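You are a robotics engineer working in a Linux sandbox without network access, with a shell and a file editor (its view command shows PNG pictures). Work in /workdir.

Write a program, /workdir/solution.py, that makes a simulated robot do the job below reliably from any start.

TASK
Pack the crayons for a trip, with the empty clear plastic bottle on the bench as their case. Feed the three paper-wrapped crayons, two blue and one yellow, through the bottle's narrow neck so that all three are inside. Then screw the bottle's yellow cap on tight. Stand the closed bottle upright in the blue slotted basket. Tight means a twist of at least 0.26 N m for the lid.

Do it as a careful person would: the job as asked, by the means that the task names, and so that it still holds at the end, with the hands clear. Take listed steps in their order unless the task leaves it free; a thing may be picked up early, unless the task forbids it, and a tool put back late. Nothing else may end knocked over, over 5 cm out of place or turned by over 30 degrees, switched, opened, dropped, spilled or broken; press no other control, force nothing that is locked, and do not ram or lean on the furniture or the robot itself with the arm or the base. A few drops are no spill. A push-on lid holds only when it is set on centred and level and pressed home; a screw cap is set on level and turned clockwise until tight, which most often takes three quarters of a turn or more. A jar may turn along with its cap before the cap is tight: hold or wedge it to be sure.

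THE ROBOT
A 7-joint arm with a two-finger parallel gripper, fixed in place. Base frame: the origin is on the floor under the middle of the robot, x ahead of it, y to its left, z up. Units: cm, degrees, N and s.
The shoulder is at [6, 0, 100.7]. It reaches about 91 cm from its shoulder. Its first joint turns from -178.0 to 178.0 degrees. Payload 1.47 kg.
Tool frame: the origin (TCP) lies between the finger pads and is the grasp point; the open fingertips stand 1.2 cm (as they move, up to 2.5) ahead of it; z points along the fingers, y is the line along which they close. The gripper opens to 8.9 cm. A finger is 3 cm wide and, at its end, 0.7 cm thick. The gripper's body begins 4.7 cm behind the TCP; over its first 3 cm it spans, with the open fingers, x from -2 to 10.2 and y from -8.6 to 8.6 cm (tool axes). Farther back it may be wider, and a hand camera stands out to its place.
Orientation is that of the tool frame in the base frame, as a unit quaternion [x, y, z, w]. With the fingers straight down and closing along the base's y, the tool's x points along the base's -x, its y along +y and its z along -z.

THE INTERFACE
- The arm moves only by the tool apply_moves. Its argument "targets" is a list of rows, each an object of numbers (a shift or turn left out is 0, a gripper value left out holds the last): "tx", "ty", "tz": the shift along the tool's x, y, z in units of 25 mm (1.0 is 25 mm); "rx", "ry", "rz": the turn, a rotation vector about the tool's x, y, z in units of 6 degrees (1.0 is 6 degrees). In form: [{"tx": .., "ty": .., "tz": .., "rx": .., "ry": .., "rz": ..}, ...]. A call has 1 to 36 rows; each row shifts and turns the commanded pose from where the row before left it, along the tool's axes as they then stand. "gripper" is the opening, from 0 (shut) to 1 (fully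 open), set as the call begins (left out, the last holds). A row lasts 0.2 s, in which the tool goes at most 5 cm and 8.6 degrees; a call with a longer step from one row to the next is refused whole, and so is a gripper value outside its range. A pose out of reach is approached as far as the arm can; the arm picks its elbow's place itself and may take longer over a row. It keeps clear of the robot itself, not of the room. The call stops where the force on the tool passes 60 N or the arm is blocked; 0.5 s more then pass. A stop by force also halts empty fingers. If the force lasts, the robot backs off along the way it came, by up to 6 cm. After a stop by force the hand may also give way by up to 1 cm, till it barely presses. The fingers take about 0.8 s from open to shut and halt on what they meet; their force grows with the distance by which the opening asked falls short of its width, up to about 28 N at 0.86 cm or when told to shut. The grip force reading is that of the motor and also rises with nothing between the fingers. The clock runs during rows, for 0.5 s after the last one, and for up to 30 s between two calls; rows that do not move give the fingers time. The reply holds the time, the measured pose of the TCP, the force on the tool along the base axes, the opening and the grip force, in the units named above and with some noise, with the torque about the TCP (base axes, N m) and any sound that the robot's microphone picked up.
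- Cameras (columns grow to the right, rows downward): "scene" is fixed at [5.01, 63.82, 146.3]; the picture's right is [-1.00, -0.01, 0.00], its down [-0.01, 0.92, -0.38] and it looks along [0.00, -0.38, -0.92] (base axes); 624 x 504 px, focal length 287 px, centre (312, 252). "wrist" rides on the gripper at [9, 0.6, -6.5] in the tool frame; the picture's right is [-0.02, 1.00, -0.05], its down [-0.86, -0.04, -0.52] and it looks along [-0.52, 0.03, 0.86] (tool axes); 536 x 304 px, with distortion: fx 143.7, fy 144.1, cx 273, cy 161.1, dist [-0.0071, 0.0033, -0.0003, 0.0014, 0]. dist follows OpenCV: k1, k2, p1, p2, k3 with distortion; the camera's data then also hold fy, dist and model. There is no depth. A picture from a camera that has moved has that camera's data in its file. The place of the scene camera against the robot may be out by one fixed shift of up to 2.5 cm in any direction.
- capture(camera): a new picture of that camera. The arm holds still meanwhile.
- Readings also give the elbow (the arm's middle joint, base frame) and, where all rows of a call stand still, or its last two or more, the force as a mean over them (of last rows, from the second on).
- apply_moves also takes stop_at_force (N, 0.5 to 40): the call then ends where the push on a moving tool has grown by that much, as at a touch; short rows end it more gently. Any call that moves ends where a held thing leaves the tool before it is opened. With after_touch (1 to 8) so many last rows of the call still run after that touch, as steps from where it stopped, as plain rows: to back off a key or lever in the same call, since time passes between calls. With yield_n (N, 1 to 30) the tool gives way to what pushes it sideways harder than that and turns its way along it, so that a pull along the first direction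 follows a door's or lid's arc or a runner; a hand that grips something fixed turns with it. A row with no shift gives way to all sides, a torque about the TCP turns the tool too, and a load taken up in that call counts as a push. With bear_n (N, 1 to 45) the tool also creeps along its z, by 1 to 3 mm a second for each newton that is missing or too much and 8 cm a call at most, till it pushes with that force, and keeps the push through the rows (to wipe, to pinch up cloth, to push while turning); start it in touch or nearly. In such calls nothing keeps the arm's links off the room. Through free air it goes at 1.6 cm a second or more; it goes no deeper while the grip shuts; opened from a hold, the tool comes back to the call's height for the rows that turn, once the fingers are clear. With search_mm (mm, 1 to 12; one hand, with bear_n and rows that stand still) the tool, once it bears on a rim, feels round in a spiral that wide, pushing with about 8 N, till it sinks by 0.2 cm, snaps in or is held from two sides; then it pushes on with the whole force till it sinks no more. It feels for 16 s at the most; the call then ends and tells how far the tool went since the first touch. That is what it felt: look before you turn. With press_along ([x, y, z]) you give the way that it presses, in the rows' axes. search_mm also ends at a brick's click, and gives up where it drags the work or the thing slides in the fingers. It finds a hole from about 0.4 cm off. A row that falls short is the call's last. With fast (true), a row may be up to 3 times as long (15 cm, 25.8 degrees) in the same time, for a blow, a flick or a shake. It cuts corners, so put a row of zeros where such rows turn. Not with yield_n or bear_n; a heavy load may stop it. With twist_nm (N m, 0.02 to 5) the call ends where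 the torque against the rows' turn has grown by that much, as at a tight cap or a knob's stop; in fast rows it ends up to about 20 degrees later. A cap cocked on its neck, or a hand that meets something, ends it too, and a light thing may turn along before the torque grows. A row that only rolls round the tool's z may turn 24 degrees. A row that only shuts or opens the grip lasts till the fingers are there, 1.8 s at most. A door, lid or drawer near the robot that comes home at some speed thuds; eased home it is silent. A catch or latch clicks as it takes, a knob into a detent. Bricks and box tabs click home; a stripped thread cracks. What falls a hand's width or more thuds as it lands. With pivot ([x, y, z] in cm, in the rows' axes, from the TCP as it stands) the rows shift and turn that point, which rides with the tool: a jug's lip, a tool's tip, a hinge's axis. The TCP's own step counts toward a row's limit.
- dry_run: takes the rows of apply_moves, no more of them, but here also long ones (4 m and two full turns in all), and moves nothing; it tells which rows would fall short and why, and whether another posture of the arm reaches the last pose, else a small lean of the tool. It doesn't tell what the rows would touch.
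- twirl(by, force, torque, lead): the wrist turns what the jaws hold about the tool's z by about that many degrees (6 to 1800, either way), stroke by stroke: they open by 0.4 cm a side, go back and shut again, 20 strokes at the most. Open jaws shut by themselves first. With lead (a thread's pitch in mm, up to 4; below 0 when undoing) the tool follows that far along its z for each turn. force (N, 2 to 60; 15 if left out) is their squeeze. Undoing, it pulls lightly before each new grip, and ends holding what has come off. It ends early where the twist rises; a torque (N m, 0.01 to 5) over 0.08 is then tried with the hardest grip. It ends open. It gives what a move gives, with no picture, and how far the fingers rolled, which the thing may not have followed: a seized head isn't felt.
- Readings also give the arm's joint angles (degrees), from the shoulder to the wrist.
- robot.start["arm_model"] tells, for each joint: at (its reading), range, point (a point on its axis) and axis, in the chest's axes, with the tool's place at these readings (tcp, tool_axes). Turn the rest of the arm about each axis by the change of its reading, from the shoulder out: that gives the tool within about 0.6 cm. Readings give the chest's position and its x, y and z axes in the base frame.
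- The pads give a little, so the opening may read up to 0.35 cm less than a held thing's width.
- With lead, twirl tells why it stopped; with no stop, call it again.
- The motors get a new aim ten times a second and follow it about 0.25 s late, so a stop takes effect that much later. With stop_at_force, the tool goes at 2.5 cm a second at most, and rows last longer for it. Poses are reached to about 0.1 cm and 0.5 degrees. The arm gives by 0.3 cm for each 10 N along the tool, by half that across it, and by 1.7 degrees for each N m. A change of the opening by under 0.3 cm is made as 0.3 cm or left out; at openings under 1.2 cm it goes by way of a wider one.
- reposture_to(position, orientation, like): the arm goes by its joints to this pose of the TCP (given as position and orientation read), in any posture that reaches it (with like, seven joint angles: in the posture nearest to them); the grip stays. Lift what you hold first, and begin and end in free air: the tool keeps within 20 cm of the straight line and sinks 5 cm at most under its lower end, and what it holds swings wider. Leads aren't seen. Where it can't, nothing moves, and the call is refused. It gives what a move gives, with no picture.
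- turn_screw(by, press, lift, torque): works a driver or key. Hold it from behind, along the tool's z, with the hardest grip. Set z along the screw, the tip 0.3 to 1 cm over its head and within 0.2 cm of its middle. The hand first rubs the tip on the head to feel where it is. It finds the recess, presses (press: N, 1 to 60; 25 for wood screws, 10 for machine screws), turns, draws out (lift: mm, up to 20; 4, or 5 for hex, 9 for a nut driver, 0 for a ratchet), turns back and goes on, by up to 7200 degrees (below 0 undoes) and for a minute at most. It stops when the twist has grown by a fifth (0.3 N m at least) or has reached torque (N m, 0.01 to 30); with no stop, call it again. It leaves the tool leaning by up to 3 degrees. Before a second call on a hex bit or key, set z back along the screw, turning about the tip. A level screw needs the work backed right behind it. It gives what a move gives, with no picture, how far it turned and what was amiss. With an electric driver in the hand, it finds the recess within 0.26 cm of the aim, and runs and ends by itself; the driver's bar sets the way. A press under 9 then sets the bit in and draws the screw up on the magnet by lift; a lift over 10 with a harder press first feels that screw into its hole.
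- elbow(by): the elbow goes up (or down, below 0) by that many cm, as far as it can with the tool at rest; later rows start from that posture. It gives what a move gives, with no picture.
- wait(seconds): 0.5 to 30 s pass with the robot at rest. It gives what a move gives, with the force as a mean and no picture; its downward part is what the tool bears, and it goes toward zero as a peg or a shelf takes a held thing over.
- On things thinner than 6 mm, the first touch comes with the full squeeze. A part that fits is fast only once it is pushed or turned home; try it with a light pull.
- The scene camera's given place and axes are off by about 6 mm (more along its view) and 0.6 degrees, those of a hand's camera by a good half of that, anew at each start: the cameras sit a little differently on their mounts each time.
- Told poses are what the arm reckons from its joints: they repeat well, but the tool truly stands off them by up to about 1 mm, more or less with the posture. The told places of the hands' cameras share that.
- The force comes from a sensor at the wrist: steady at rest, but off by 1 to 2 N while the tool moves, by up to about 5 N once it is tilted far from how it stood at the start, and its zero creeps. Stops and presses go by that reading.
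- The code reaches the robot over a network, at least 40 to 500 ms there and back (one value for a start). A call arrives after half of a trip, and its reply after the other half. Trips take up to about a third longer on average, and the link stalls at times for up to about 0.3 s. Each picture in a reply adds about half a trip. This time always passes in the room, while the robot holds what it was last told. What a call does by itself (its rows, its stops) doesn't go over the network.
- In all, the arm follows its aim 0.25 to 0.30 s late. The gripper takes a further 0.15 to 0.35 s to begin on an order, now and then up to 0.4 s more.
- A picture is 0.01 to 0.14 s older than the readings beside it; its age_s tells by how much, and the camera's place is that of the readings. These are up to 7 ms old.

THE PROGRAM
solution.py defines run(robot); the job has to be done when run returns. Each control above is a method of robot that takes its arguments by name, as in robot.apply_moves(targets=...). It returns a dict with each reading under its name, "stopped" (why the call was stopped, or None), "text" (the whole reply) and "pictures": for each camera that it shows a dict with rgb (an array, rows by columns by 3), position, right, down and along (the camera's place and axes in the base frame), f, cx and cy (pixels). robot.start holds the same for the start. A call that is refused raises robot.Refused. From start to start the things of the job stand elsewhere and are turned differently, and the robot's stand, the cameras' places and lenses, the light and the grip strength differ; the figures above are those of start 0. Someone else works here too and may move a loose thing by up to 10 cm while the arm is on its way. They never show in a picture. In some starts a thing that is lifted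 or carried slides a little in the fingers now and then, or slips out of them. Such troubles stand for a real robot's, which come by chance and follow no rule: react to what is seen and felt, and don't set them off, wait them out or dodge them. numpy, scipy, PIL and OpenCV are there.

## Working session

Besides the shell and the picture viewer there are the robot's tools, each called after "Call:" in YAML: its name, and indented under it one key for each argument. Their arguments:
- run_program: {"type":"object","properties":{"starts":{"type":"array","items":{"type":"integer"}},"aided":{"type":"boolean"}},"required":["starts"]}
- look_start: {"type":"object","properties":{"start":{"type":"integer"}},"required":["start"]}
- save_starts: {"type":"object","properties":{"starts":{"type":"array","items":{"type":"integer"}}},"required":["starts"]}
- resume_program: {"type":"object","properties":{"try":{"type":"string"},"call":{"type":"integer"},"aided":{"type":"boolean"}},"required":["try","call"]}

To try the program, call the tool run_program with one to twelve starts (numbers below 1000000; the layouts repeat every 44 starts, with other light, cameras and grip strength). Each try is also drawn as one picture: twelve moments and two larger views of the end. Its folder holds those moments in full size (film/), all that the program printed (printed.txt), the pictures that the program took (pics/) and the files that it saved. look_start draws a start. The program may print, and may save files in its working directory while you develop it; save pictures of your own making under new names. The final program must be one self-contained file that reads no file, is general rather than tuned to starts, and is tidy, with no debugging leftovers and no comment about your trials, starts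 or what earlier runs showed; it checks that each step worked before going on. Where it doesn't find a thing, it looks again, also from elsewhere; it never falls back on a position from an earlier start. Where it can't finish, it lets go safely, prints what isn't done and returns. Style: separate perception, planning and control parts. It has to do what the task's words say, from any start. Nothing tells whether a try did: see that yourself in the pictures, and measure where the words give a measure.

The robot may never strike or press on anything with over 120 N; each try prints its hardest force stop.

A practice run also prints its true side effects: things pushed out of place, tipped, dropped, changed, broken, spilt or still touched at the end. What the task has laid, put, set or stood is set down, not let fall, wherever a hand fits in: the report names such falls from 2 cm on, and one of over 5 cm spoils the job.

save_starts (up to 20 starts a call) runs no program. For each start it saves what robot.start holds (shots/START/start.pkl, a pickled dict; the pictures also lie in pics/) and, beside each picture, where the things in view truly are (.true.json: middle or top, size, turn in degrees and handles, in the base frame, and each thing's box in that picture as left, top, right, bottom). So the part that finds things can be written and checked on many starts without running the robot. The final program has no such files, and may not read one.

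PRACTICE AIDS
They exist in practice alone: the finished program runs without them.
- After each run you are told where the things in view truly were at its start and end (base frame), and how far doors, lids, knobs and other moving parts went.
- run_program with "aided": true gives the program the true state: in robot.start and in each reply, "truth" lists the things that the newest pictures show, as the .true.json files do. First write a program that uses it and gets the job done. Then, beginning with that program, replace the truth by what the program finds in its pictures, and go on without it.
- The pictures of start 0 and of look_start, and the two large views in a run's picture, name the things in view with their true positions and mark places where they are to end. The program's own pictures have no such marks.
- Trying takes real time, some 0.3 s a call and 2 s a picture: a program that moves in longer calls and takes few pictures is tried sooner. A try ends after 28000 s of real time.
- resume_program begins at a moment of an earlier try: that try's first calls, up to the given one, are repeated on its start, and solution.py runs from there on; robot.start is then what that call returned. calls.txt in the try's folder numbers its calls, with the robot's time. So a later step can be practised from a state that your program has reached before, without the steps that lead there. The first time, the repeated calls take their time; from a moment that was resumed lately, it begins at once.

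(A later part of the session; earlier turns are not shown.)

```bash
cd /workdir && cat src/a_head.py src/b1_view.py src/b2_find.py
```

```text
"""Pack three crayons into a bottle, screw its cap on tight and stand it in the blue basket.

The program has four parts: perception (pictures to places), planning (places to poses),
control (poses to robot calls) and the job, which joins them and checks every step.
Units are cm, degrees, N and N m; places are in the base frame unless said otherwise.
"""
from copy import copy
from dataclasses import dataclass, replace
from functools import cached_property
from itertools import compress, product

import cv2
import numpy as np
from scipy import ndimage, optimize
from scipy.spatial.transform import Rotation

# Usual sizes of the things; their places and the heights that matter are measured.
BENCH_HEIGHT = 76.0
CRAYON_LENGTH, CRAYON_RADIUS = 9.2, 0.4
CAP_RADIUS, CAP_HEIGHT = 1.58, 1.3
BOTTLE_RADIUS, BOTTLE_HEIGHT = 3.2, 21.3
RING_RADIUS, RING_DEPTH = 1.45, 1.34
BASKET_FOOT_RADIUS, BASKET_RIM_RADIUS, BASKET_HEIGHT = 7.0, 10.35, 21.0

# The hand.
FULL_OPENING = 8.9
FINGER_REACH, FINGER_HALF_WIDTH = 2.5, 1.5
FINGER_EDGES = [  # An open finger's outline as the camera sees it; y counts from the pad.
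    ((-1.37, 0.0, -1.8), (-1.37, 0.0, 0.5)), ((-0.8, 0.0, 1.12), (0.8, 0.0, 1.12)),
    ((1.5, 0.3, 1.18), (1.5, 0.6, 1.18)), ((1.5, 0.79, -0.1), (1.5, 0.79, 0.9)),
    ((0.81, 1.41, -2.0), (0.81, 1.41, -0.7))]

FOREARM_RADIUS, COLUMN_RADIUS = 7.5, 7.0
STAND_POLE, STAND_RADIUS = np.array([-10.0, 17.7, 0.0]), 32.0

SEARCH_REACH = 14.0
SURE = 0.68
UP = np.array([0.0, 0.0, 1.0])


# ======================================================================================
# Geometry
# ======================================================================================

def turn(axis, degrees):
    return Rotation.from_euler(axis, degrees, degrees=True).as_matrix()


def heading(degrees):
    angle = np.radians(degrees)
    return np.stack([np.cos(angle), np.sin(angle), 0 * angle], -1)


def bearing(vector):
    return float(np.degrees(np.arctan2(vector[1], vector[0])))


def flat_distance(a, b):
    return np.linalg.norm(np.asarray(a)[..., :2] - np.asarray(b)[..., :2], axis=-1)


def at_height(point, z):
    return np.array([point[0], point[1], z])


def hand_axes(yaw, pitch=0.0):
    """Fingers down with the camera toward yaw; pitch swings the fingers to the camera's side."""
    return turn("z", yaw) @ np.diag([1.0, -1.0, -1.0]) @ turn("y", pitch)


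@dataclass(frozen=True)
class Pose:
    position: np.ndarray
    axes: np.ndarray

    def shifted(self, shift):
        return Pose(self.position + shift, self.axes)

    def to_base(self, points):
        return self.position + np.asarray(points) @ self.axes.T

    def to_tool(self, points):
        return (np.asarray(points) - self.position) @ self.axes

    @staticmethod
    def placing(tool_point, place, axes):
        """The pose with these axes that brings a point of the tool frame to a place."""
        return Pose(place - axes @ tool_point, axes)


def circle(radius, count=32):
    angles = np.linspace(0, 2 * np.pi, count, endpoint=False)
    return radius * np.column_stack([np.cos(angles), np.sin(angles), np.zeros(count)])


def square(half, step):
    """A level grid of offsets around the origin; x runs along its first index."""
    steps = np.arange(-round(half / step), round(half / step) + 1) * step
    return np.stack(np.meshgrid(steps, steps, [0.0], indexing="ij"), -1)[:, :, 0]


def finger_reach(opening):
    return float(np.interp(opening, [3.0, 4.5, 6.5, FULL_OPENING], [FINGER_REACH, 2.4, 2.05, 1.25]))


def gripper_boxes(opening):
    """The fingers, their knuckles and the palm as (x, y, z) ranges in the tool frame."""
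    inner, tip = opening / 2, finger_reach(opening)
    finger = np.array([[(-1.5, 1.5), (inner, inner + 0.8), (tip - 1.2, tip)],
                       [(-1.5, 1.5), (inner, inner + 1.4), (tip - 4.5, tip - 1.2)],
                       [(-1.2, 1.2), (0.9 * inner, inner + 3.4), (-4.0, tip - 4.2)],
                       [(-1.0, 1.0), (0.6 * inner, 0.7 * inner + 5.5), (-7.5, -4.0)]])
    palm = [(-2.2, 2.2), (-5.5, 5.5), (-8.0, -4.7)]
    return np.array([*finger, *np.sort(finger * [[1], [-1], [1]]), palm])


# ======================================================================================
# Perception
# ======================================================================================

class View:
    """One picture of the hand's camera, with the pose and opening of the hand."""

    def __init__(self, picture, pose, opening, mount):
        self.rgb = np.asarray(picture["rgb"], np.float32)
        self.pose, self.opening, self.mount = pose, opening, mount
        self.focal = np.array([picture["f"], picture.get("fy", picture["f"])])
        self.centre = np.array([picture["cx"], picture["cy"]]) - 0.5
        self.lens = np.array(picture.get("dist", np.zeros(5)), float)
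        axes = np.array([picture["right"], picture["down"], picture["along"]]).T
        self.told = Pose(np.array(picture["position"]), Rotation.from_matrix(axes).as_matrix())

    @property
    def camera(self):
        """The told pose of the camera, set right by what is known of its mount's error."""
        return Pose(self.told.position + self.pose.axes @ self.mount[:3],
                    self.told.axes @ Rotation.from_rotvec(self.mount[3:], degrees=True).as_matrix())

    def project(self, points):
        local = self.camera.to_tool(points)
        x, y = np.moveaxis(local[..., :2] / np.maximum(local[..., 2:], 0.01), -1, 0)
        k1, k2, p1, p2, k3 = self.lens
        r2 = np.minimum(x * x + y * y, np.sum((self.centre / self.focal) ** 2))
        gain = 1 + r2 * (k1 + r2 * (k2 + r2 * k3)) + np.clip(2 * (p1 * y + p2 * x), -0.05, 0.05)
        pixels = np.stack([x * gain + p2 * r2, y * gain + p1 * r2], -1) * self.focal + self.centre
        return np.where(local[..., 2:] > 0.01, np.clip(pixels, -5000, 5000), -5000)

    def rays(self, pixels):
        bent = (np.asarray(pixels, float) - self.centre) / self.focal
        straight = cv2.undistortPoints(bent.reshape(-1, 1, 2), np.eye(3), self.lens)[:, 0]
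        rays = np.column_stack([straight, np.ones(len(straight))]) @ self.camera.axes.T
        return (rays / np.linalg.norm(rays, axis=1, keepdims=True)).reshape(*bent.shape[:-1], 3)

    def on_level(self, pixels, z):
        rays, eye = self.rays(pixels), self.camera.position
        return eye + rays * (z - eye[2]) / np.minimum(rays[..., 2:], -0.01)

    def sample(self, image, points):
        """The image's values where the points appear; NaN where the picture doesn't show them."""
        pixels = self.project(points).astype(np.float32)
        order = pixels.reshape(-1, 2)
        grid = np.resize(order, (len(order) // 1024 + 1, 1024, 2))
        values = cv2.remap(image, grid, None, cv2.INTER_LINEAR, borderValue=(np.nan,) * 3)
        return values.reshape(-1, *image.shape[2:])[:len(order)].reshape(
            pixels.shape[:-1] + image.shape[2:])

    @cached_property
    def hand(self):
        mask = np.zeros(self.rgb.shape[:2], np.uint8)
        for box in gripper_boxes(self.opening) + [-0.2, 0.2]:
            pixels = self.project(self.pose.to_base(list(product(*box)))).astype(np.int32)
            cv2.fillConvexPoly(mask, cv2.convexHull(pixels), 1)
        return mask > 0

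    @cached_property
    def colour(self):
        """Lightness, yellowness and greenness on a log scale; all are 0 for the bare bench."""
        red, green, blue = np.moveaxis(np.log(self.rgb + 12), -1, 0)
        colour = np.dstack([(red + green + blue) / 3, (red + green) / 2 - blue, green - red])
        colour[self.hand] = np.nan
        samples = colour[::4, ::4][~self.hand[::4, ::4]]
        usual = np.median(samples[np.abs(samples[:, 1:]).max(1) < 0.3], 0)
        for spread in (0.15, 0.08):
            usual = np.median(samples[np.abs(samples - usual)[:, 1:].max(1) < spread], 0)
        return colour - usual

    @cached_property
    def tints(self):
        """Lightness and yellowness (blue below 0), with green things faded to shaded bench."""
        light, yellowness, greenness = np.moveaxis(self.colour, -1, 0)
        green = np.maximum(np.minimum(greenness - 0.04, yellowness), 0)
        return np.dstack([light - (light + 0.15) * ramp(green, 0.1, 0.4),
                          yellowness - np.minimum(3 * green, np.maximum(yellowness, 0))])

    def softened(self, z):
        """This view, with its tints no sharper at that height than they would be from afar."""
        view, blur = copy(self), 0.15 * self.focal[0] / abs(self.camera.position[2] - z)
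        shown = cv2.GaussianBlur(np.float32(~self.hand), (0, 0), blur)[..., None]
        view.tints = (cv2.GaussianBlur(np.nan_to_num(self.tints), (0, 0), blur)
                      / np.where(self.hand[..., None], np.float32("nan"), shown))
        return view


def calibrate_mount(views):
    """How far the camera sits off its told place, from the outline of the open fingers."""
    view = copy(views[0])
    grey = np.percentile([each.rgb.mean(2) for each in views], 75, axis=0).astype(np.float32)
    dark, light = np.percentile(grey[view.hand], 15), np.median(grey[~view.hand])
    behind = np.maximum(ndimage.maximum_filter(cv2.blur(grey, (3, 3)), 11), (dark + 2 * light) / 3)
    inside = cv2.resize((grey - dark) / (behind - dark), None, fx=4, fy=4,
                        interpolation=cv2.INTER_CUBIC) < 0.5
    distance = ndimage.distance_transform_edt(~inside) - ndimage.distance_transform_edt(inside)
    distance = cv2.resize(distance / 4, grey.shape[::-1], interpolation=cv2.INTER_AREA)
    outline = np.vstack([np.linspace(*edge, 6) for edge in FINGER_EDGES]) + [0, view.opening / 2, 0]
    outline = view.pose.to_base(np.vstack([outline, outline * [1, -1, 1]]))

    def misfit(mount):
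        view.mount = mount
        pixels = view.project(outline).T[::-1]
        return np.r_[ndimage.map_coordinates(distance, pixels, order=1, mode="nearest") / 0.5,
                     mount / 0.35]

    fits = [optimize.least_squares(misfit, [x, y, 0, 0, 0, 0], loss="soft_l1")
            for x, y in product((-0.4, 0.4), repeat=2)]
    return min(fits, key=lambda fit: fit.cost).x


@dataclass
class Sighting:
    """Where a thing seems to be, how well it matched (0 to 1) and where it was seen from."""
    place: np.ndarray
    score: float
    eye: np.ndarray
    yaw: float = 0.0
    colour: str = "yellow"


def ramp(value, low, high):
    return np.clip((value - low) / (high - low), 0, 1)


def level_grid(view, z, near=None, reach=SEARCH_REACH, step=0.25):
    """Places on a level: those around near, or else all that the view resolves well."""
    if near is None:
        near, reach = view.camera.position, 1.1 * abs(view.camera.position[2] - z)
    return at_height(near, z) + square(reach, step)


def peaks(score, least, apart):
    score = np.nan_to_num(score)
    return (score > least) & (score == ndimage.maximum_filter(score, apart))


def spread_out(places, yaws, along, across):
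    """The points at these offsets from each place, for things that point toward the yaws."""
    return (places[..., None, :] + np.ravel(along)[:, None] * heading(yaws)[..., None, :]
            + np.ravel(across)[:, None] * heading(yaws + 90)[..., None, :])


class CrayonPattern:
    """How a lying crayon looks from above: light paper in its shadow, between two wax ends."""

    def __init__(self, colour):
        self.colour, self.sign = colour, 1 if colour == "yellow" else -1
        self.along, self.across = np.meshgrid(np.arange(-27, 28) * 0.2, np.arange(-6, 7) * 0.2)
        half_width = np.interp(self.along, [-4.7, -4.5, 3.4, 4.5, 4.7], [-0.1, 0.4, 0.4, 0.15, -0.1])
        body = ramp(half_width - np.abs(self.across), -0.1, 0.1)
        wax = body * ramp(np.abs(self.along + 0.7), 3.4, 3.6)
        paper = (body - wax) * np.where(np.abs(self.along + 0.7) < 0.9, 0.4, 1.0)
        shade = cv2.GaussianBlur(body, (0, 0), 3.0) * (1 - body)
        picture = np.dstack([0.3 * paper - 0.4 * shade, self.sign * wax])
        self.judged = np.column_stack([np.abs(self.along.ravel() + 0.7) < 3.1,
                                       np.ones(self.along.size)])
        self.pattern = self._normal(cv2.GaussianBlur(picture, (0, 0), 1.0))

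    def _normal(self, patches):
        """Patches of unit strength without their mean and slopes; lightness counts on the paper."""
        patches = patches.reshape(-1, self.along.size, 2) * self.judged
        for trend in (np.ones_like(self.along), self.across, self.along + 0.7):
            trend = trend.reshape(-1, 1) * self.judged
            patches -= trend * (np.einsum("nic,ic->nc", patches, trend) / (trend ** 2).sum(0))[:, None]
        return patches / np.hypot(np.linalg.norm(patches, axis=1, keepdims=True), 0.3)

    def _hint(self, view, places, yaws):
        """A quick test: whether the paper would be lighter than the bench beside it."""
        along, across = np.meshgrid([-3.5, -2.9, -2.3, 0.8, 1.4, 2.0], [0.0, -0.75, 0.75])
        light = view.sample(view.tints, spread_out(places, yaws, along, across))[..., 0]
        middle, left, right = np.moveaxis(light.reshape(*light.shape[:-1], 3, 2, 3).mean(-1), -2, 0)
        return np.nan_to_num((middle - (left + right) / 2).min(-1), nan=-1)

    def match(self, view, places, yaws):
        patches = view.sample(view.tints, spread_out(places, yaws, self.along, self.across))
        shown = np.isfinite(patches)
        mean = np.nansum(patches, 1, keepdims=True) / np.maximum(shown.sum(1, keepdims=True), 1)
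        likeness = (self._normal(np.where(shown, patches, mean)) * self.pattern).sum(1)
        return np.sqrt(np.maximum(likeness, 0).prod(-1)) * (shown.mean((1, 2)) > 0.8)

    def refine(self, view, place, yaw):
        trials = np.array([*product((0, -1, 1), repeat=3), (0, 0, 0)])
        for step in (0.3, 0.3, 0.15, 0.1, 0.05, 0.03):
            places = place + step * (trials[:, :1] * heading(yaw)
                                     + trials[:, 1:2] * heading(yaw + 90) / 2)
            yaws = np.append(yaw + 10 * step * trials[:-1, 2], yaw + 180) % 360
            scores = self.match(view, places, yaws)
            place, yaw = places[scores.argmax()], yaws[scores.argmax()]
        return Sighting(place, scores.max(), view.camera.position, yaw, self.colour)

    def find(self, view, grid, open_to_view):
        tint = np.nan_to_num(self.sign * view.sample(view.tints, grid)[..., 1])
        tint = cv2.GaussianBlur(tint, (0, 0), 1.2)
        around = np.abs(flat_distance(square(6, 1), 0 * UP) - 5.5) < 0.5
        spots = tint - ndimage.percentile_filter(tint, 75, footprint=around & (np.indices(around.shape).sum(0) % 2 == 0))
        tips, turns = grid[peaks(spots, 0.06, 7) & open_to_view], np.arange(0.0, 360.0, 3.0)
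        hints = self._hint(view, tips[:, None] - 3.4 * heading(turns), turns[None])
        best = hints == ndimage.maximum_filter1d(hints, 15, mode="wrap")
        tip, way = np.nonzero(best & (hints > 0) & (hints > 0.4 * hints.max(1, keepdims=True)))
        places, yaws = tips[tip] - 3.4 * heading(turns[way]), turns[way]
        scores = self.match(view, places, yaws)
        return [self.refine(view, places[index], yaws[index])
                for index in np.argsort(-scores)[:8] if scores[index] > 0.3]


CRAYON_PATTERNS = CrayonPattern("yellow"), CrayonPattern("blue")


@dataclass
class Vessel:
    """An upright round thing: the middle of its foot, and its radii at some heights above it."""
    foot: np.ndarray
    heights: tuple
    radii: tuple

    def outline(self, view):
        rims = self.foot + np.vstack([circle(r) + h * UP for h, r in zip(self.heights, self.radii)])
        ahead = view.camera.to_tool(rims)[:, 2] > 0.01
        return cv2.convexHull(view.project(rims[ahead] if ahead.any() else rims).astype(np.float32))

    def mask(self, view):
        corners = np.round(self.outline(view) * 16).astype(np.int32)
        return cv2.fillConvexPoly(np.zeros(view.hand.shape, np.float32), corners, 1.0, shift=4)

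    def distance(self, points):
        rise = points[..., 2] - self.foot[2]
        beside = flat_distance(points, self.foot) - np.interp(rise, self.heights, self.radii)
        above = rise - self.heights[-1]
        return np.where((beside > 0) & (above > 0), np.hypot(beside, above), np.maximum(beside, above))


def find_crayons(view, bench, near=None, screens=()):
    """The crayons that lie on the bench and aren't behind one of the screens."""
    view, grid = view.softened(bench), level_grid(view, bench + CRAYON_RADIUS, near)
    open_to_view = np.ones(grid.shape[:2], bool)
    for screen in screens:
        open_to_view &= view.sample(screen.mask(view), grid) < 0.5
    found = [seen for pattern in CRAYON_PATTERNS for seen in pattern.find(view, grid, open_to_view)]
    found = sorted((seen for seen in found if seen.score > 0.48), key=lambda seen: -seen.score)
    return [seen for index, seen in enumerate(found)
            if all(crayon_distance(better, seen.place + 3.4 * heading(seen.yaw)) > 0.15
                   for better in found[:index])]


def crayon_distance(crayon, points):
    offsets, way = points - crayon.place, heading(crayon.yaw)
    along = np.clip(offsets @ way, -CRAYON_LENGTH / 2, CRAYON_LENGTH / 2)
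    return np.linalg.norm(offsets - along[..., None] * way, axis=-1) - CRAYON_RADIUS


def ring_match(view, places):
    """How well the yellow ring on the bottle's neck matches at these places."""
    offsets = square(2.4, 0.15).reshape(-1, 3)
    offsets = offsets[flat_distance(offsets, 0 * UP) < 2.4]
    pattern = np.exp(-((flat_distance(offsets, 0 * UP) - RING_RADIUS) / 0.3) ** 2)
    pattern = (pattern - pattern.mean()) / np.linalg.norm(pattern - pattern.mean())
    nearer = 0.19 * heading(bearing(view.camera.position - places.mean(0)))
    tint = np.clip(view.sample(view.tints[..., 1], places[:, None] + nearer + offsets), -0.03, 0.5)
    tint -= tint.mean(1, keepdims=True)
    return np.nan_to_num(tint @ pattern / np.hypot(np.linalg.norm(tint, axis=1), 0.7))


def find_rings(view, height, near=None):
    """The places at this height where the ring on the bottle's neck shows."""
    grid = level_grid(view, height, near, step=0.2)
    tint = np.clip(np.nan_to_num(view.sample(view.tints[..., 1], grid)), 0, 0.3)
    radii = flat_distance(square(2.4, 0.2), 0 * UP)
    pattern = np.exp(-((radii - RING_RADIUS) / 0.3) ** 2)
    response = cv2.filter2D(tint, -1, (pattern - pattern.mean()) / pattern.sum())
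    found = []
    for place in grid[peaks(response, 0.03, 11)]:
        for step in (0.15, 0.05, 0.02):
            trials = place + square(2 * step, step).reshape(-1, 3)
            scores = ring_match(view, trials)
            place = trials[scores.argmax()]
        found.append(Sighting(place, scores.max(), view.camera.position))
    return sorted((seen for seen in found if seen.score > 0.5), key=lambda seen: -seen.score)


def ring_shows(view, ring):
    """Whether the near side of the ring shows at this place; it may be seen edge on."""
    arc = 1.55 * heading(bearing(view.camera.position - ring) + np.linspace(-55, 55, 12))
    places = ring + np.array(list(product((-0.3, 0.0, 0.3), (-0.3, 0.0, 0.3), (-0.15, 0.0, 0.15, 0.3))))
    tint = np.nan_to_num(view.sample(view.tints[..., 1], places[:, None] + arc))
    return tint.min(1).max() > 0.15


def find_caps(view, level, near=None, height=CAP_HEIGHT):
    """The yellow patches that have the outline of the cap, were it standing on this level."""
    yellowness = np.nan_to_num(view.tints[..., 1])
    strength = view.rgb[..., :2].mean(2) * (1 - np.exp(-np.maximum(yellowness, 0)))
    patches, _ = ndimage.label(yellowness > 0.55)
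    found = []
    for label, (rows, columns) in enumerate(ndimage.find_objects(patches), 1):
        top, left = max(rows.start - 5, 0), max(columns.start - 5, 0)
        window = np.s_[top:rows.stop + 5, left:columns.stop + 5]
        core = patches[window] == label
        if not 20 < core.sum() < 6000:
            continue
        share = strength[window] / np.median(strength[window][core])
        share = cv2.resize(share * ndimage.binary_dilation(core, iterations=3), None, fx=4, fy=4)
        pixels = (np.argwhere(share > 0.45)[:, ::-1] - 1.5) / 4 + [left, top]
        middle = view.on_level(pixels.mean(0), level + height / 2)
        place = middle
        for _ in range(2):
            outline = Vessel(at_height(place, level), (0, height), (CAP_RADIUS,) * 2).outline(view)
            corners = np.round(((outline - [left, top]) * 4 + 1.5)).astype(np.int32)
            drawn = cv2.fillConvexPoly(np.zeros(share.shape, np.uint8), corners, 1) > 0
            if drawn.any():
                centre = (np.argwhere(drawn).mean(0)[::-1] - 1.5) / 4 + [left, top]
                place = place + middle - view.on_level(centre, middle[2])
        overlap = (drawn & (share > 0.45)).sum() / (drawn | (share > 0.45)).sum()
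        hue = np.median(view.colour[window][core][:, 2]) / np.median(yellowness[window][core])
        if near is None or flat_distance(place, near) < SEARCH_REACH:
            found.append(Sighting(place, overlap * ramp(hue, -0.75, -0.4), view.camera.position))
    return sorted((seen for seen in found if seen.score > 0.7), key=lambda seen: -seen.score)


def basket_at(place, bench, scale=1.0):
    return Vessel(at_height(place, bench), (0, scale * BASKET_HEIGHT),
                  (scale * BASKET_FOOT_RADIUS, scale * BASKET_RIM_RADIUS))


def find_basket(views, bench, near=None):
    """The cone whose outline best covers the blue of the views, or None."""
    blues = []
    for view in views:
        _, yellowness, greenness = np.moveaxis(np.nan_to_num(view.colour), -1, 0)
        blue = ramp(cv2.blur(np.minimum(-yellowness, greenness + 0.03), (3, 3)), 0.07, 0.17)
        blues.append(np.where(view.hand, np.nan, ndimage.grey_closing(blue, 7) - 0.5))
    if near is None:
        grid = square(120.0, 1.5) + (bench + 0.8 * BASKET_HEIGHT) * UP
        votes = np.nansum([view.sample(blue, grid) for view, blue in zip(views, blues)], 0)
        near = grid.reshape(-1, 3)[ndimage.uniform_filter(votes, 9).argmax()]
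    sums = [np.nan_to_num(blue).astype(np.float32).ravel() for blue in blues]

    def cover(guess):
        masks = [basket_at(guess, bench, guess[2] / 20).mask(view).ravel() for view in views]
        return [np.array([mask @ weights for mask, weights in zip(masks, image)]).sum()
                for image in (sums, map(np.abs, sums))]

    first = np.array([near[0], near[1], 20.0])
    best = optimize.minimize(lambda guess: -cover(guess)[0], first, method="Nelder-Mead", options={
        "initial_simplex": np.vstack([first, first + 2 * np.eye(3)]), "xatol": 0.15, "fatol": 50}).x
    gain, area = cover(best)
    if gain < 0.6 * area or area < 1000 or abs(best[2] / 20 - 1) > 0.2:
        return None
    return basket_at(best, bench, max(best[2] / 20, 1.0))


def agree(one, other):
    """Whether two sightings from different places can be of the same thing."""
    return (flat_distance(one.place, other.place) < 2.2 and one.colour == other.colour
            and abs((one.yaw - other.yaw + 90) % 180 - 90) < 8)


def merge(sightings):
    """Joins what several views show into one sighting each, where their rays cross."""
    groups = []
    for seen in sorted(sightings, key=lambda seen: -seen.score):
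        matching = [group for group in groups if agree(seen, group[0])
                    and all(np.any(seen.eye != member.eye) for member in group)]
        if matching:
            min(matching, key=lambda group: flat_distance(seen.place, group[0].place)).append(seen)
        else:
            groups.append([seen])
    merged = []
    for group in groups:
        best = group[0]
        normal, right = 0.002 * np.eye(3), 0.002 * best.place
        for seen in group:
            ray = (seen.place - seen.eye) / np.linalg.norm(seen.place - seen.eye)
            weight = (seen.score / best.score) ** 4 * (np.eye(3) - np.outer(ray, ray))
            normal, right = normal + weight, right + weight @ seen.place
        score = np.average([*(seen.score for seen in group), 0.4, 0.4][:3], weights=[3, 2, 1])
        merged.append(replace(best, place=np.linalg.solve(normal, right), score=score))
    return sorted(merged, key=lambda seen: -seen.score)
```

```bash
cd /workdir && cat src/b3_map.py src/c1_kin.py src/c2_plan.py
```

```text
class ClutterMap:
    """Where things stand on the bench: the space through which hardly a view shows bare bench."""
    STEP = 1.25

    def __init__(self, views, bench, shoulder):
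        middle = np.mean([view.camera.position for view in views], 0)
        ground = at_height(middle, bench + 1.8) + square(75.0, self.STEP)
        points = ground[:, :, None] + np.arange(19)[:, None] * self.STEP * UP
        looks, bare = np.zeros((2, *points.shape[:3]))
        for view in views:
            values = view.sample(self._bare(view), points)
            looks += np.isfinite(values)
            bare += values > 0.5
        filled = (looks > 1) & (bare < 0.2 * looks) & (flat_distance(points, shoulder) > STAND_RADIUS)
        filled = ndimage.binary_propagation(filled & (points[..., 2] < bench + 3), mask=filled)
        filled = np.pad(filled, ((0, 0), (0, 0), (0, 6)))
        self.corner = points[0, 0, 0]
        self.distances = (ndimage.distance_transform_edt(~filled)
                          - ndimage.distance_transform_edt(filled) + filled - 0.5) * self.STEP

    @staticmethod
    def _bare(view):
        light, yellowness, greenness = np.moveaxis(cv2.GaussianBlur(view.colour, (3, 3), 1), -1, 0)
        rough = cv2.GaussianBlur(np.abs(light - cv2.GaussianBlur(light, (7, 7), 3)), (5, 5), 2)
        bare = ((np.abs(greenness + 0.6 * yellowness) < 0.1) & (np.abs(yellowness) < 0.4)
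                & (light > -0.7) & (rough < 0.035))
        return np.where(np.isnan(rough), np.nan, bare).astype(np.float32)

    def distance(self, points):
        indices = np.moveaxis((points - self.corner) / self.STEP, -1, 0)
        above = np.maximum(indices[2] - self.distances.shape[2] + 1, 0) * self.STEP
        return ndimage.map_coordinates(self.distances, indices, order=1, mode="nearest") + above


@dataclass
class Scene:
    """What is known of the bench and the things on it; None for a thing that isn't found."""
    bench: float
    clutter: ClutterMap
    basket: Vessel
    ring: np.ndarray
    cap: np.ndarray
    crayons: list

    @property
    def mouth(self):
        return self.ring + RING_DEPTH * UP

    @property
    def bottle(self):
        if self.ring is None:
            return None
        top = self.mouth[2] - self.bench
        return Vessel(at_height(self.ring, self.bench), (0, top - 6.5, top - 2, top),
                      (BOTTLE_RADIUS, BOTTLE_RADIUS, CAP_RADIUS, CAP_RADIUS))

    @property
    def vessels(self):
        return [vessel for vessel in (self.basket, self.bottle) if vessel]

    def footprints(self):
        """Places that are known to be on the bench, because things rest there."""
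        places = [vessel.foot + circle(vessel.radii[0]) for vessel in self.vessels]
        places += [seen.place + np.outer([-3, 3], heading(seen.yaw)) for seen in self.crayons
                   if seen.score > SURE]
        return np.vstack(places + ([] if self.cap is None else [self.cap]))


def best_place(sightings):
    merged = merge(sightings)
    return merged[0].place if merged else None


def read_scene(views, shoulder, bench=None):
    """Finds all the things in the views of a survey, and the bench's height unless it is given."""
    if bench is None:
        caps = merge(seen for view in views for seen in find_caps(view, BENCH_HEIGHT))
        bench = caps[0].place[2] - CAP_HEIGHT / 2 if caps and caps[0].score > SURE else BENCH_HEIGHT
    ring_height = bench + BOTTLE_HEIGHT - RING_DEPTH
    scene = Scene(bench, ClutterMap(views, bench, shoulder), find_basket(views, bench),
                  best_place(seen for view in views for seen in find_rings(view, ring_height)),
                  best_place(seen for view in views for seen in find_caps(view, bench)), [])
    scene.crayons = merge(seen for view in views if view.camera.position[2] < bench + 48
                          for seen in find_crayons(view, bench, screens=scene.vessels))[:6]
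    return scene


# ======================================================================================
# Planning
# ======================================================================================

class Kinematics:
    """Forward and inverse kinematics of the arm, for many postures at once."""

    def __init__(self, start):
        model = start["arm_model"]
        chest, axes = np.array(start["chest position"]), np.array(start["chest axes"])
        self.rest = np.array(model["at"])
        self.low, self.high = np.array(model["range"]).T + [[6.0], [-6.0]]
        self.points = chest + np.array(model["point"]) @ axes
        self.axes = np.array(model["axis"]) @ axes
        self.tool = Pose(chest + np.array(model["tcp"]) @ axes,
                         (np.array(model["tool_axes"]) @ axes).T)
        self.shoulder = self.points[0]

    def forward(self, postures):
        """The tool's position and axes, and a point on each joint's axis and that axis."""
        angles = np.radians(np.atleast_2d(postures) - self.rest)
        rotation, shift = Rotation.identity(len(angles)), np.zeros((len(angles), 3))
        points, axes = [], []
        for angle, point, axis in zip(angles.T, self.points, self.axes):
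            points.append(rotation.apply(point) + shift)
            axes.append(rotation.apply(axis))
            rotation = rotation * Rotation.from_rotvec(angle[:, None] * axis)
            shift = points[-1] - rotation.apply(point)
        return (rotation.apply(self.tool.position) + shift, rotation.as_matrix() @ self.tool.axes,
                np.stack(points, 1), np.stack(axes, 1))

    def solve(self, poses, seeds=None):
        """Postures for the poses, elbow up unless seeds say otherwise, and which are reached."""
        places = np.array([pose.position for pose in poses])
        frames = np.array([pose.axes for pose in poses])
        postures = self._elbow_up(places, frames) if seeds is None else np.array(seeds, float)
        home = postures.copy()
        for step in range(40):
            place, frame, points, axes = self.forward(postures)
            twist = Rotation.from_matrix(frames @ frame.transpose(0, 2, 1)).as_rotvec()
            error = np.hstack([(places - place) / 30, twist])
            jacobian = np.concatenate([np.cross(axes, place[:, None] - points) / 30, axes], 2)
            pull = np.radians(home - postures) * [0, 0, 1, 0, 0.3, 0, 0] * (0.3 if step < 25 else 0)
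            rest = error - np.einsum("nji,nj->ni", jacobian, pull)
            gram = jacobian.transpose(0, 2, 1) @ jacobian + 0.003 * np.eye(6)
            change = np.degrees(pull + (jacobian @ np.linalg.solve(gram, rest[..., None]))[..., 0])
            change /= np.maximum(1, np.abs(change).max(1, keepdims=True) / 20)
            postures[:, :6] = np.clip(postures + change, self.low, self.high)[:, :6]
            postures[:, 6] += change[:, 6]
        if seeds is None:
            postures[:, 6] = (postures[:, 6] + 180) % 360 - 180
        reached = ((np.linalg.norm(error, axis=1) < 0.005)
                   & (postures[:, 6] > self.low[6]) & (postures[:, 6] < self.high[6]))
        return postures, reached

    def _elbow_up(self, places, frames):
        wrists = places - 25 * frames[:, :, 2] - self.shoulder
        postures = np.tile([0.0, 10.0, 0.0, 95.0, 0.0, 70.0, 0.0], (len(places), 1))
        postures[:, 0] = np.degrees(np.arctan2(wrists[:, 1], wrists[:, 0]))
        left = Rotation.from_matrix(self.forward(postures)[1].transpose(0, 2, 1) @ frames).as_quat()
        postures[:, 6] = np.degrees(2 * np.arctan2(left[:, 2], left[:, 3]))
        return postures


def surface_points(boxes, spacing):
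    points = []
    for box in boxes:
        steps = [np.linspace(low, high, int((high - low) / spacing) + 2) for low, high in box]
        grid = np.stack(np.meshgrid(*steps, indexing="ij"), -1).reshape(-1, 3)
        points.append(grid[np.isclose(grid[:, :, None], box).any((1, 2))])
    return np.vstack(points)


def hand_points(opening):
    """Points all over the hand in the tool frame: gripper, body, wrist and camera."""
    body = [circle(1.0, 14) * [depth, width, 0] + z * UP for z, depth, width in (
        (-10, 3.8, 5.5), (-13, 4.0, 5.5), (-16, 4.5, 5.5), (-19, 5.0, 5.0), (-22, 4.5, 4.5),
        (-25, 4.5, 4.5), (-28, 4.5, 4.5), (-31, 4.0, 4.0))]
    fittings = np.array([[(7.5, 11.5), (-2.5, 2.5), (-10.5, -6.0)],
                         [(3.8, 9.0), (-1.0, 1.0), (-13.5, -10.0)],
                         [(-6.0, -3.7), (-2.5, 2.5), (-12.7, -9.0)]])
    return np.vstack([surface_points(gripper_boxes(opening), 2.9), *body,
                      surface_points(fittings, 2.9)])


@dataclass
class Option:
    """One way to do a step: the poses that the hand passes, its cost, and what it stands for."""
    poses: list
    cost: float = 0.0
    label: object = None
    entry: Pose = None
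    posture: np.ndarray = None


class Planner:
    """Picks the option that the arm can follow best without coming near to other things."""
    FREE_AIR = 30.0

    def __init__(self, kinematics):
        self.kinematics = kinematics

    def choose(self, scene, options, posture, points):
        """The best option for a hand made of these points, or None.

        It comes with the pose and posture in free air from which the hand goes straight to it.
        """
        stages, reached = [], True
        for poses in zip(*(option.poses for option in options)):
            postures, solved = self.kinematics.solve(poses, stages[-1] if stages else None)
            stages.append(postures)
            reached &= solved
        stages, rated = np.stack(stages, 1), []
        for option, postures in compress(zip(options, stages), reached):
            swept = np.vstack([pose.to_base(points) for pose in option.poses])
            cost = option.cost + self._strain(postures) + np.abs(postures[0] - posture).max() / 400
            rated.append((cost + self._risk(scene, swept, postures), cost, option, postures, swept))
        ways = [(entry, postures[0], cost + detour, option, postures, swept)
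                for _, cost, option, postures, swept in sorted(rated, key=lambda row: row[0])[:24]
                for entry, detour in self._entries(scene, option.poses[0], points)]
        if not ways:
            return None
        above, reached = self.kinematics.solve([way[0] for way in ways], [way[1] for way in ways])
        best = None
        for (entry, _, cost, option, postures, swept), start in compress(zip(ways, above), reached):
            line = np.linspace(entry.to_base(points), option.poses[0].to_base(points), 12)
            cost += self._strain(start[None]) + self._risk(
                scene, np.vstack([swept, *line]), np.vstack([postures, np.linspace(start, postures[0], 4)]))
            if cost < (best.cost if best else 100):
                best = replace(option, cost=cost, entry=entry, posture=start)
        return best

    def _entries(self, scene, pose, points):
        rise = max(scene.bench + self.FREE_AIR - pose.to_base(points)[:, 2].min(), 0)
        inward = heading(bearing(self.kinematics.shoulder - pose.position))
        backward = -at_height(pose.axes[:, 2], 0)
        return [(pose.shifted(rise * (UP + slant)), np.linalg.norm(slant))
                for slant in (0 * UP, 0.3 * inward, 0.6 * inward, 0.5 * backward, 1.2 * backward)]

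    def _strain(self, postures):
        """A cost for postures near a joint's limit, or with a straight elbow or wrist."""
        spare = np.minimum(postures - self.kinematics.low, self.kinematics.high - postures).min(1)
        return (2 * ramp(spare, 15, 0) + 2 * ramp(postures[:, 3], 45, 15)
                + 6 * ramp(np.abs(postures[:, 5]), 25, 5)).max()

    def _risk(self, scene, points, postures):
        """A cost for coming near to things with these points and the forearm; 100 for a touch."""
        joints = self.kinematics.forward(postures)[2]
        forearm = np.linspace(joints[:, 3], joints[:, 5], 8).reshape(-1, 3)

        def gap(thing, of=points):
            return min(thing.distance(of).min(), thing.distance(forearm).min() - FOREARM_RADIUS)

        risk = 100 * (min(points[:, 2].min() + 0.1, forearm[:, 2].min() - FOREARM_RADIUS) < scene.bench)
        links = np.vstack([forearm, (joints[:, 1] + joints[:, 3]) / 2])
        stand = min(flat_distance(links, STAND_POLE).min() - FOREARM_RADIUS,
                    flat_distance(points, STAND_POLE).min() - 2,
                    flat_distance(points, self.kinematics.shoulder).min() - COLUMN_RADIUS - 3)
        risk += np.interp(stand, [0.0, 2.0, 6.0], [100, 5, 0])
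        if scene.bottle:
            risk += np.interp(gap(scene.bottle), [0.3, 1.0, 2.0, 5.0], [100, 8, 2, 0])
        if scene.basket:
            risk += np.interp(gap(scene.basket), [0.0, 0.6, 1.5, 4.0], [100, 6, 1, 0])
        high = points[:, 2] > scene.bench + 7
        risk += np.interp(gap(scene.clutter, points[high]), [-3.0, -1.0, 1.0, 4.0], [100, 12, 2, 0])
        low = points[~high]
        if len(low):
            risk += 8 * ramp(scene.clutter.distance(low), 1.0, -2.0).max() ** 2
            gaps = [crayon_distance(seen, low).min() for seen in scene.crayons if seen.score > SURE]
            if scene.cap is not None:
                gaps.append(np.linalg.norm(low - scene.cap, axis=1).min() - CAP_RADIUS)
            risk += 6 * ramp(min(gaps, default=1.0), 0.9, 0.2)
        return risk

    def waypoints(self, scene, posture, option, points):
        """Poses and postures for a swing to the entry, raised wherever the hand would dip."""
        count = int(np.abs(option.posture - posture)[:6].max() / 50) + 2
        postures = np.linspace(posture, option.posture, count + 1)[1:-1]
        poses = [Pose(*pose) for pose in zip(*self.kinematics.forward(postures)[:2])]
        dips = np.array([scene.bench + self.FREE_AIR - pose.to_base(points)[:, 2].min()
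                         for pose in poses])
        raised = [pose.shifted(max(dip, 0) * UP) for pose, dip in zip(poses, dips)]
        postures, reached = self.kinematics.solve(raised, postures)
        return [*compress(zip(raised, postures), reached & (dips > 1.5)),
                (option.entry, option.posture)]


def survey_poses(shoulder, shift):
    """Poses high over the bench from which the camera looks down on all that is in reach."""
    arcs = ((46.0, 124.0, 25.0, np.linspace(102, -23, 6)), (36.0, 108.0, 20.0, np.linspace(-15, 100, 6)),
            (62.0, 108.0, 30.0, np.linspace(103, -11, 7)))
    return [Pose(at_height(shoulder + (radius + abs(shift) / 2) * heading(azimuth + shift), height),
                 hand_axes(azimuth + 3 * shift, pitch))
            for radius, height, pitch, azimuths in arcs for azimuth in azimuths]


YAWS = np.arange(0.0, 360.0, 15.0)
HOVER = 4.0


def pinch_pose(place, yaw, pitch):
    """The pose in which the lowest edge or corner of the fingers is at this place."""
    corner = np.array([-FINGER_HALF_WIDTH * np.sign(pitch), 0.0, FINGER_REACH])
    return Pose.placing(corner, place, hand_axes(yaw, pitch))


@dataclass
class CrayonGrasp:
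    """A pinch behind a crayon's middle, with the fingers leaning toward its free end."""
    flip: int
    pitch: float
    offset: float
    skew: float

    @property
    def final(self):
        """Whether the crayon can go into the bottle from this hold, or has to be laid down again."""
        return abs(self.skew) <= 20 and self.pitch >= 20 and self.offset > 1

    @property
    def cost(self):
        return (abs(self.pitch - 35) / 15 + abs(self.offset - 2.0) / 2 + 0.3 * self.flip
                + abs(self.skew) / 8 + (0 if self.final else 4))

    def pose(self, crayon, bench):
        yaw = crayon.yaw + 180 * self.flip
        place = at_height(crayon.place - self.offset * heading(yaw), bench)
        return pinch_pose(place, yaw + self.skew, self.pitch)


@dataclass
class CapGrasp:
    """A pinch across the cap; it can be screwed on only from a hold straight from above."""
    yaw: float
    pitch: float

    @property
    def final(self):
        return self.pitch == 0

    @property
    def cost(self):
        return 0 if self.final else 4 + abs(self.pitch) / 50

    def pose(self, cap, bench):
        back = np.sign(self.pitch) * np.interp(abs(self.pitch), [12, 25, 50], [1.3, 0.5, 0.0])
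        return pinch_pose(at_height(cap - back * heading(self.yaw), bench + 0.2), self.yaw, self.pitch)


CRAYON_GRASPS = [CrayonGrasp(flip, pitch, offset, skew) for flip, pitch, offset, skew in product(
    (0, 1), (0.0, 12.0, 25.0, 35.0, 45.0, 55.0), (2.0, 0.0, -2.0), (0, -20, 20, -40, 40, -60, 60))]
CAP_GRASPS = [CapGrasp(*angles) for angles in product(YAWS, (0.0, -12.0, 12.0, 25.0, 38.0, 50.0))]


def free_spots(scene, footprints, shoulder, near):
    """Roomy places well on the bench and in easy reach, best near this place, with their costs."""
    hull = cv2.convexHull(footprints[:, :2].astype(np.float32))
    places = at_height(footprints.mean(0), scene.bench) + square(48.0, 3.0).reshape(-1, 3)
    inside = np.array([cv2.pointPolygonTest(hull, place[:2].tolist(), True) for place in places])
    room = [scene.clutter.distance(places + 2 * UP) + 3, scene.clutter.distance(places + 16 * UP)]
    room += [vessel.distance(places + 14 * UP) for vessel in scene.vessels]
    room += [crayon_distance(seen, places) + 3 for seen in scene.crayons if seen.score > SURE]
    room += [] if scene.cap is None else [flat_distance(places, scene.cap) + 1]
    costs = (np.interp(inside, [-3, 0, 4], [60, 3, 0])
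             + np.interp(np.min(room, 0), [3, 8, 12], [30, 3, 0])
             + 5 * ramp(np.abs(flat_distance(places, shoulder) - 48), 8, 30)
             + flat_distance(places, near) / 15)
    return [(places[index], costs[index]) for index in np.argsort(costs)[:10]]


def poses_between(first, last, count):
    twist = Rotation.from_matrix(first.axes.T @ last.axes).as_rotvec()
    return [Pose(first.position + share * (last.position - first.position),
                 first.axes @ Rotation.from_rotvec(share * twist).as_matrix())
            for share in np.linspace(0, 1, count)]
```

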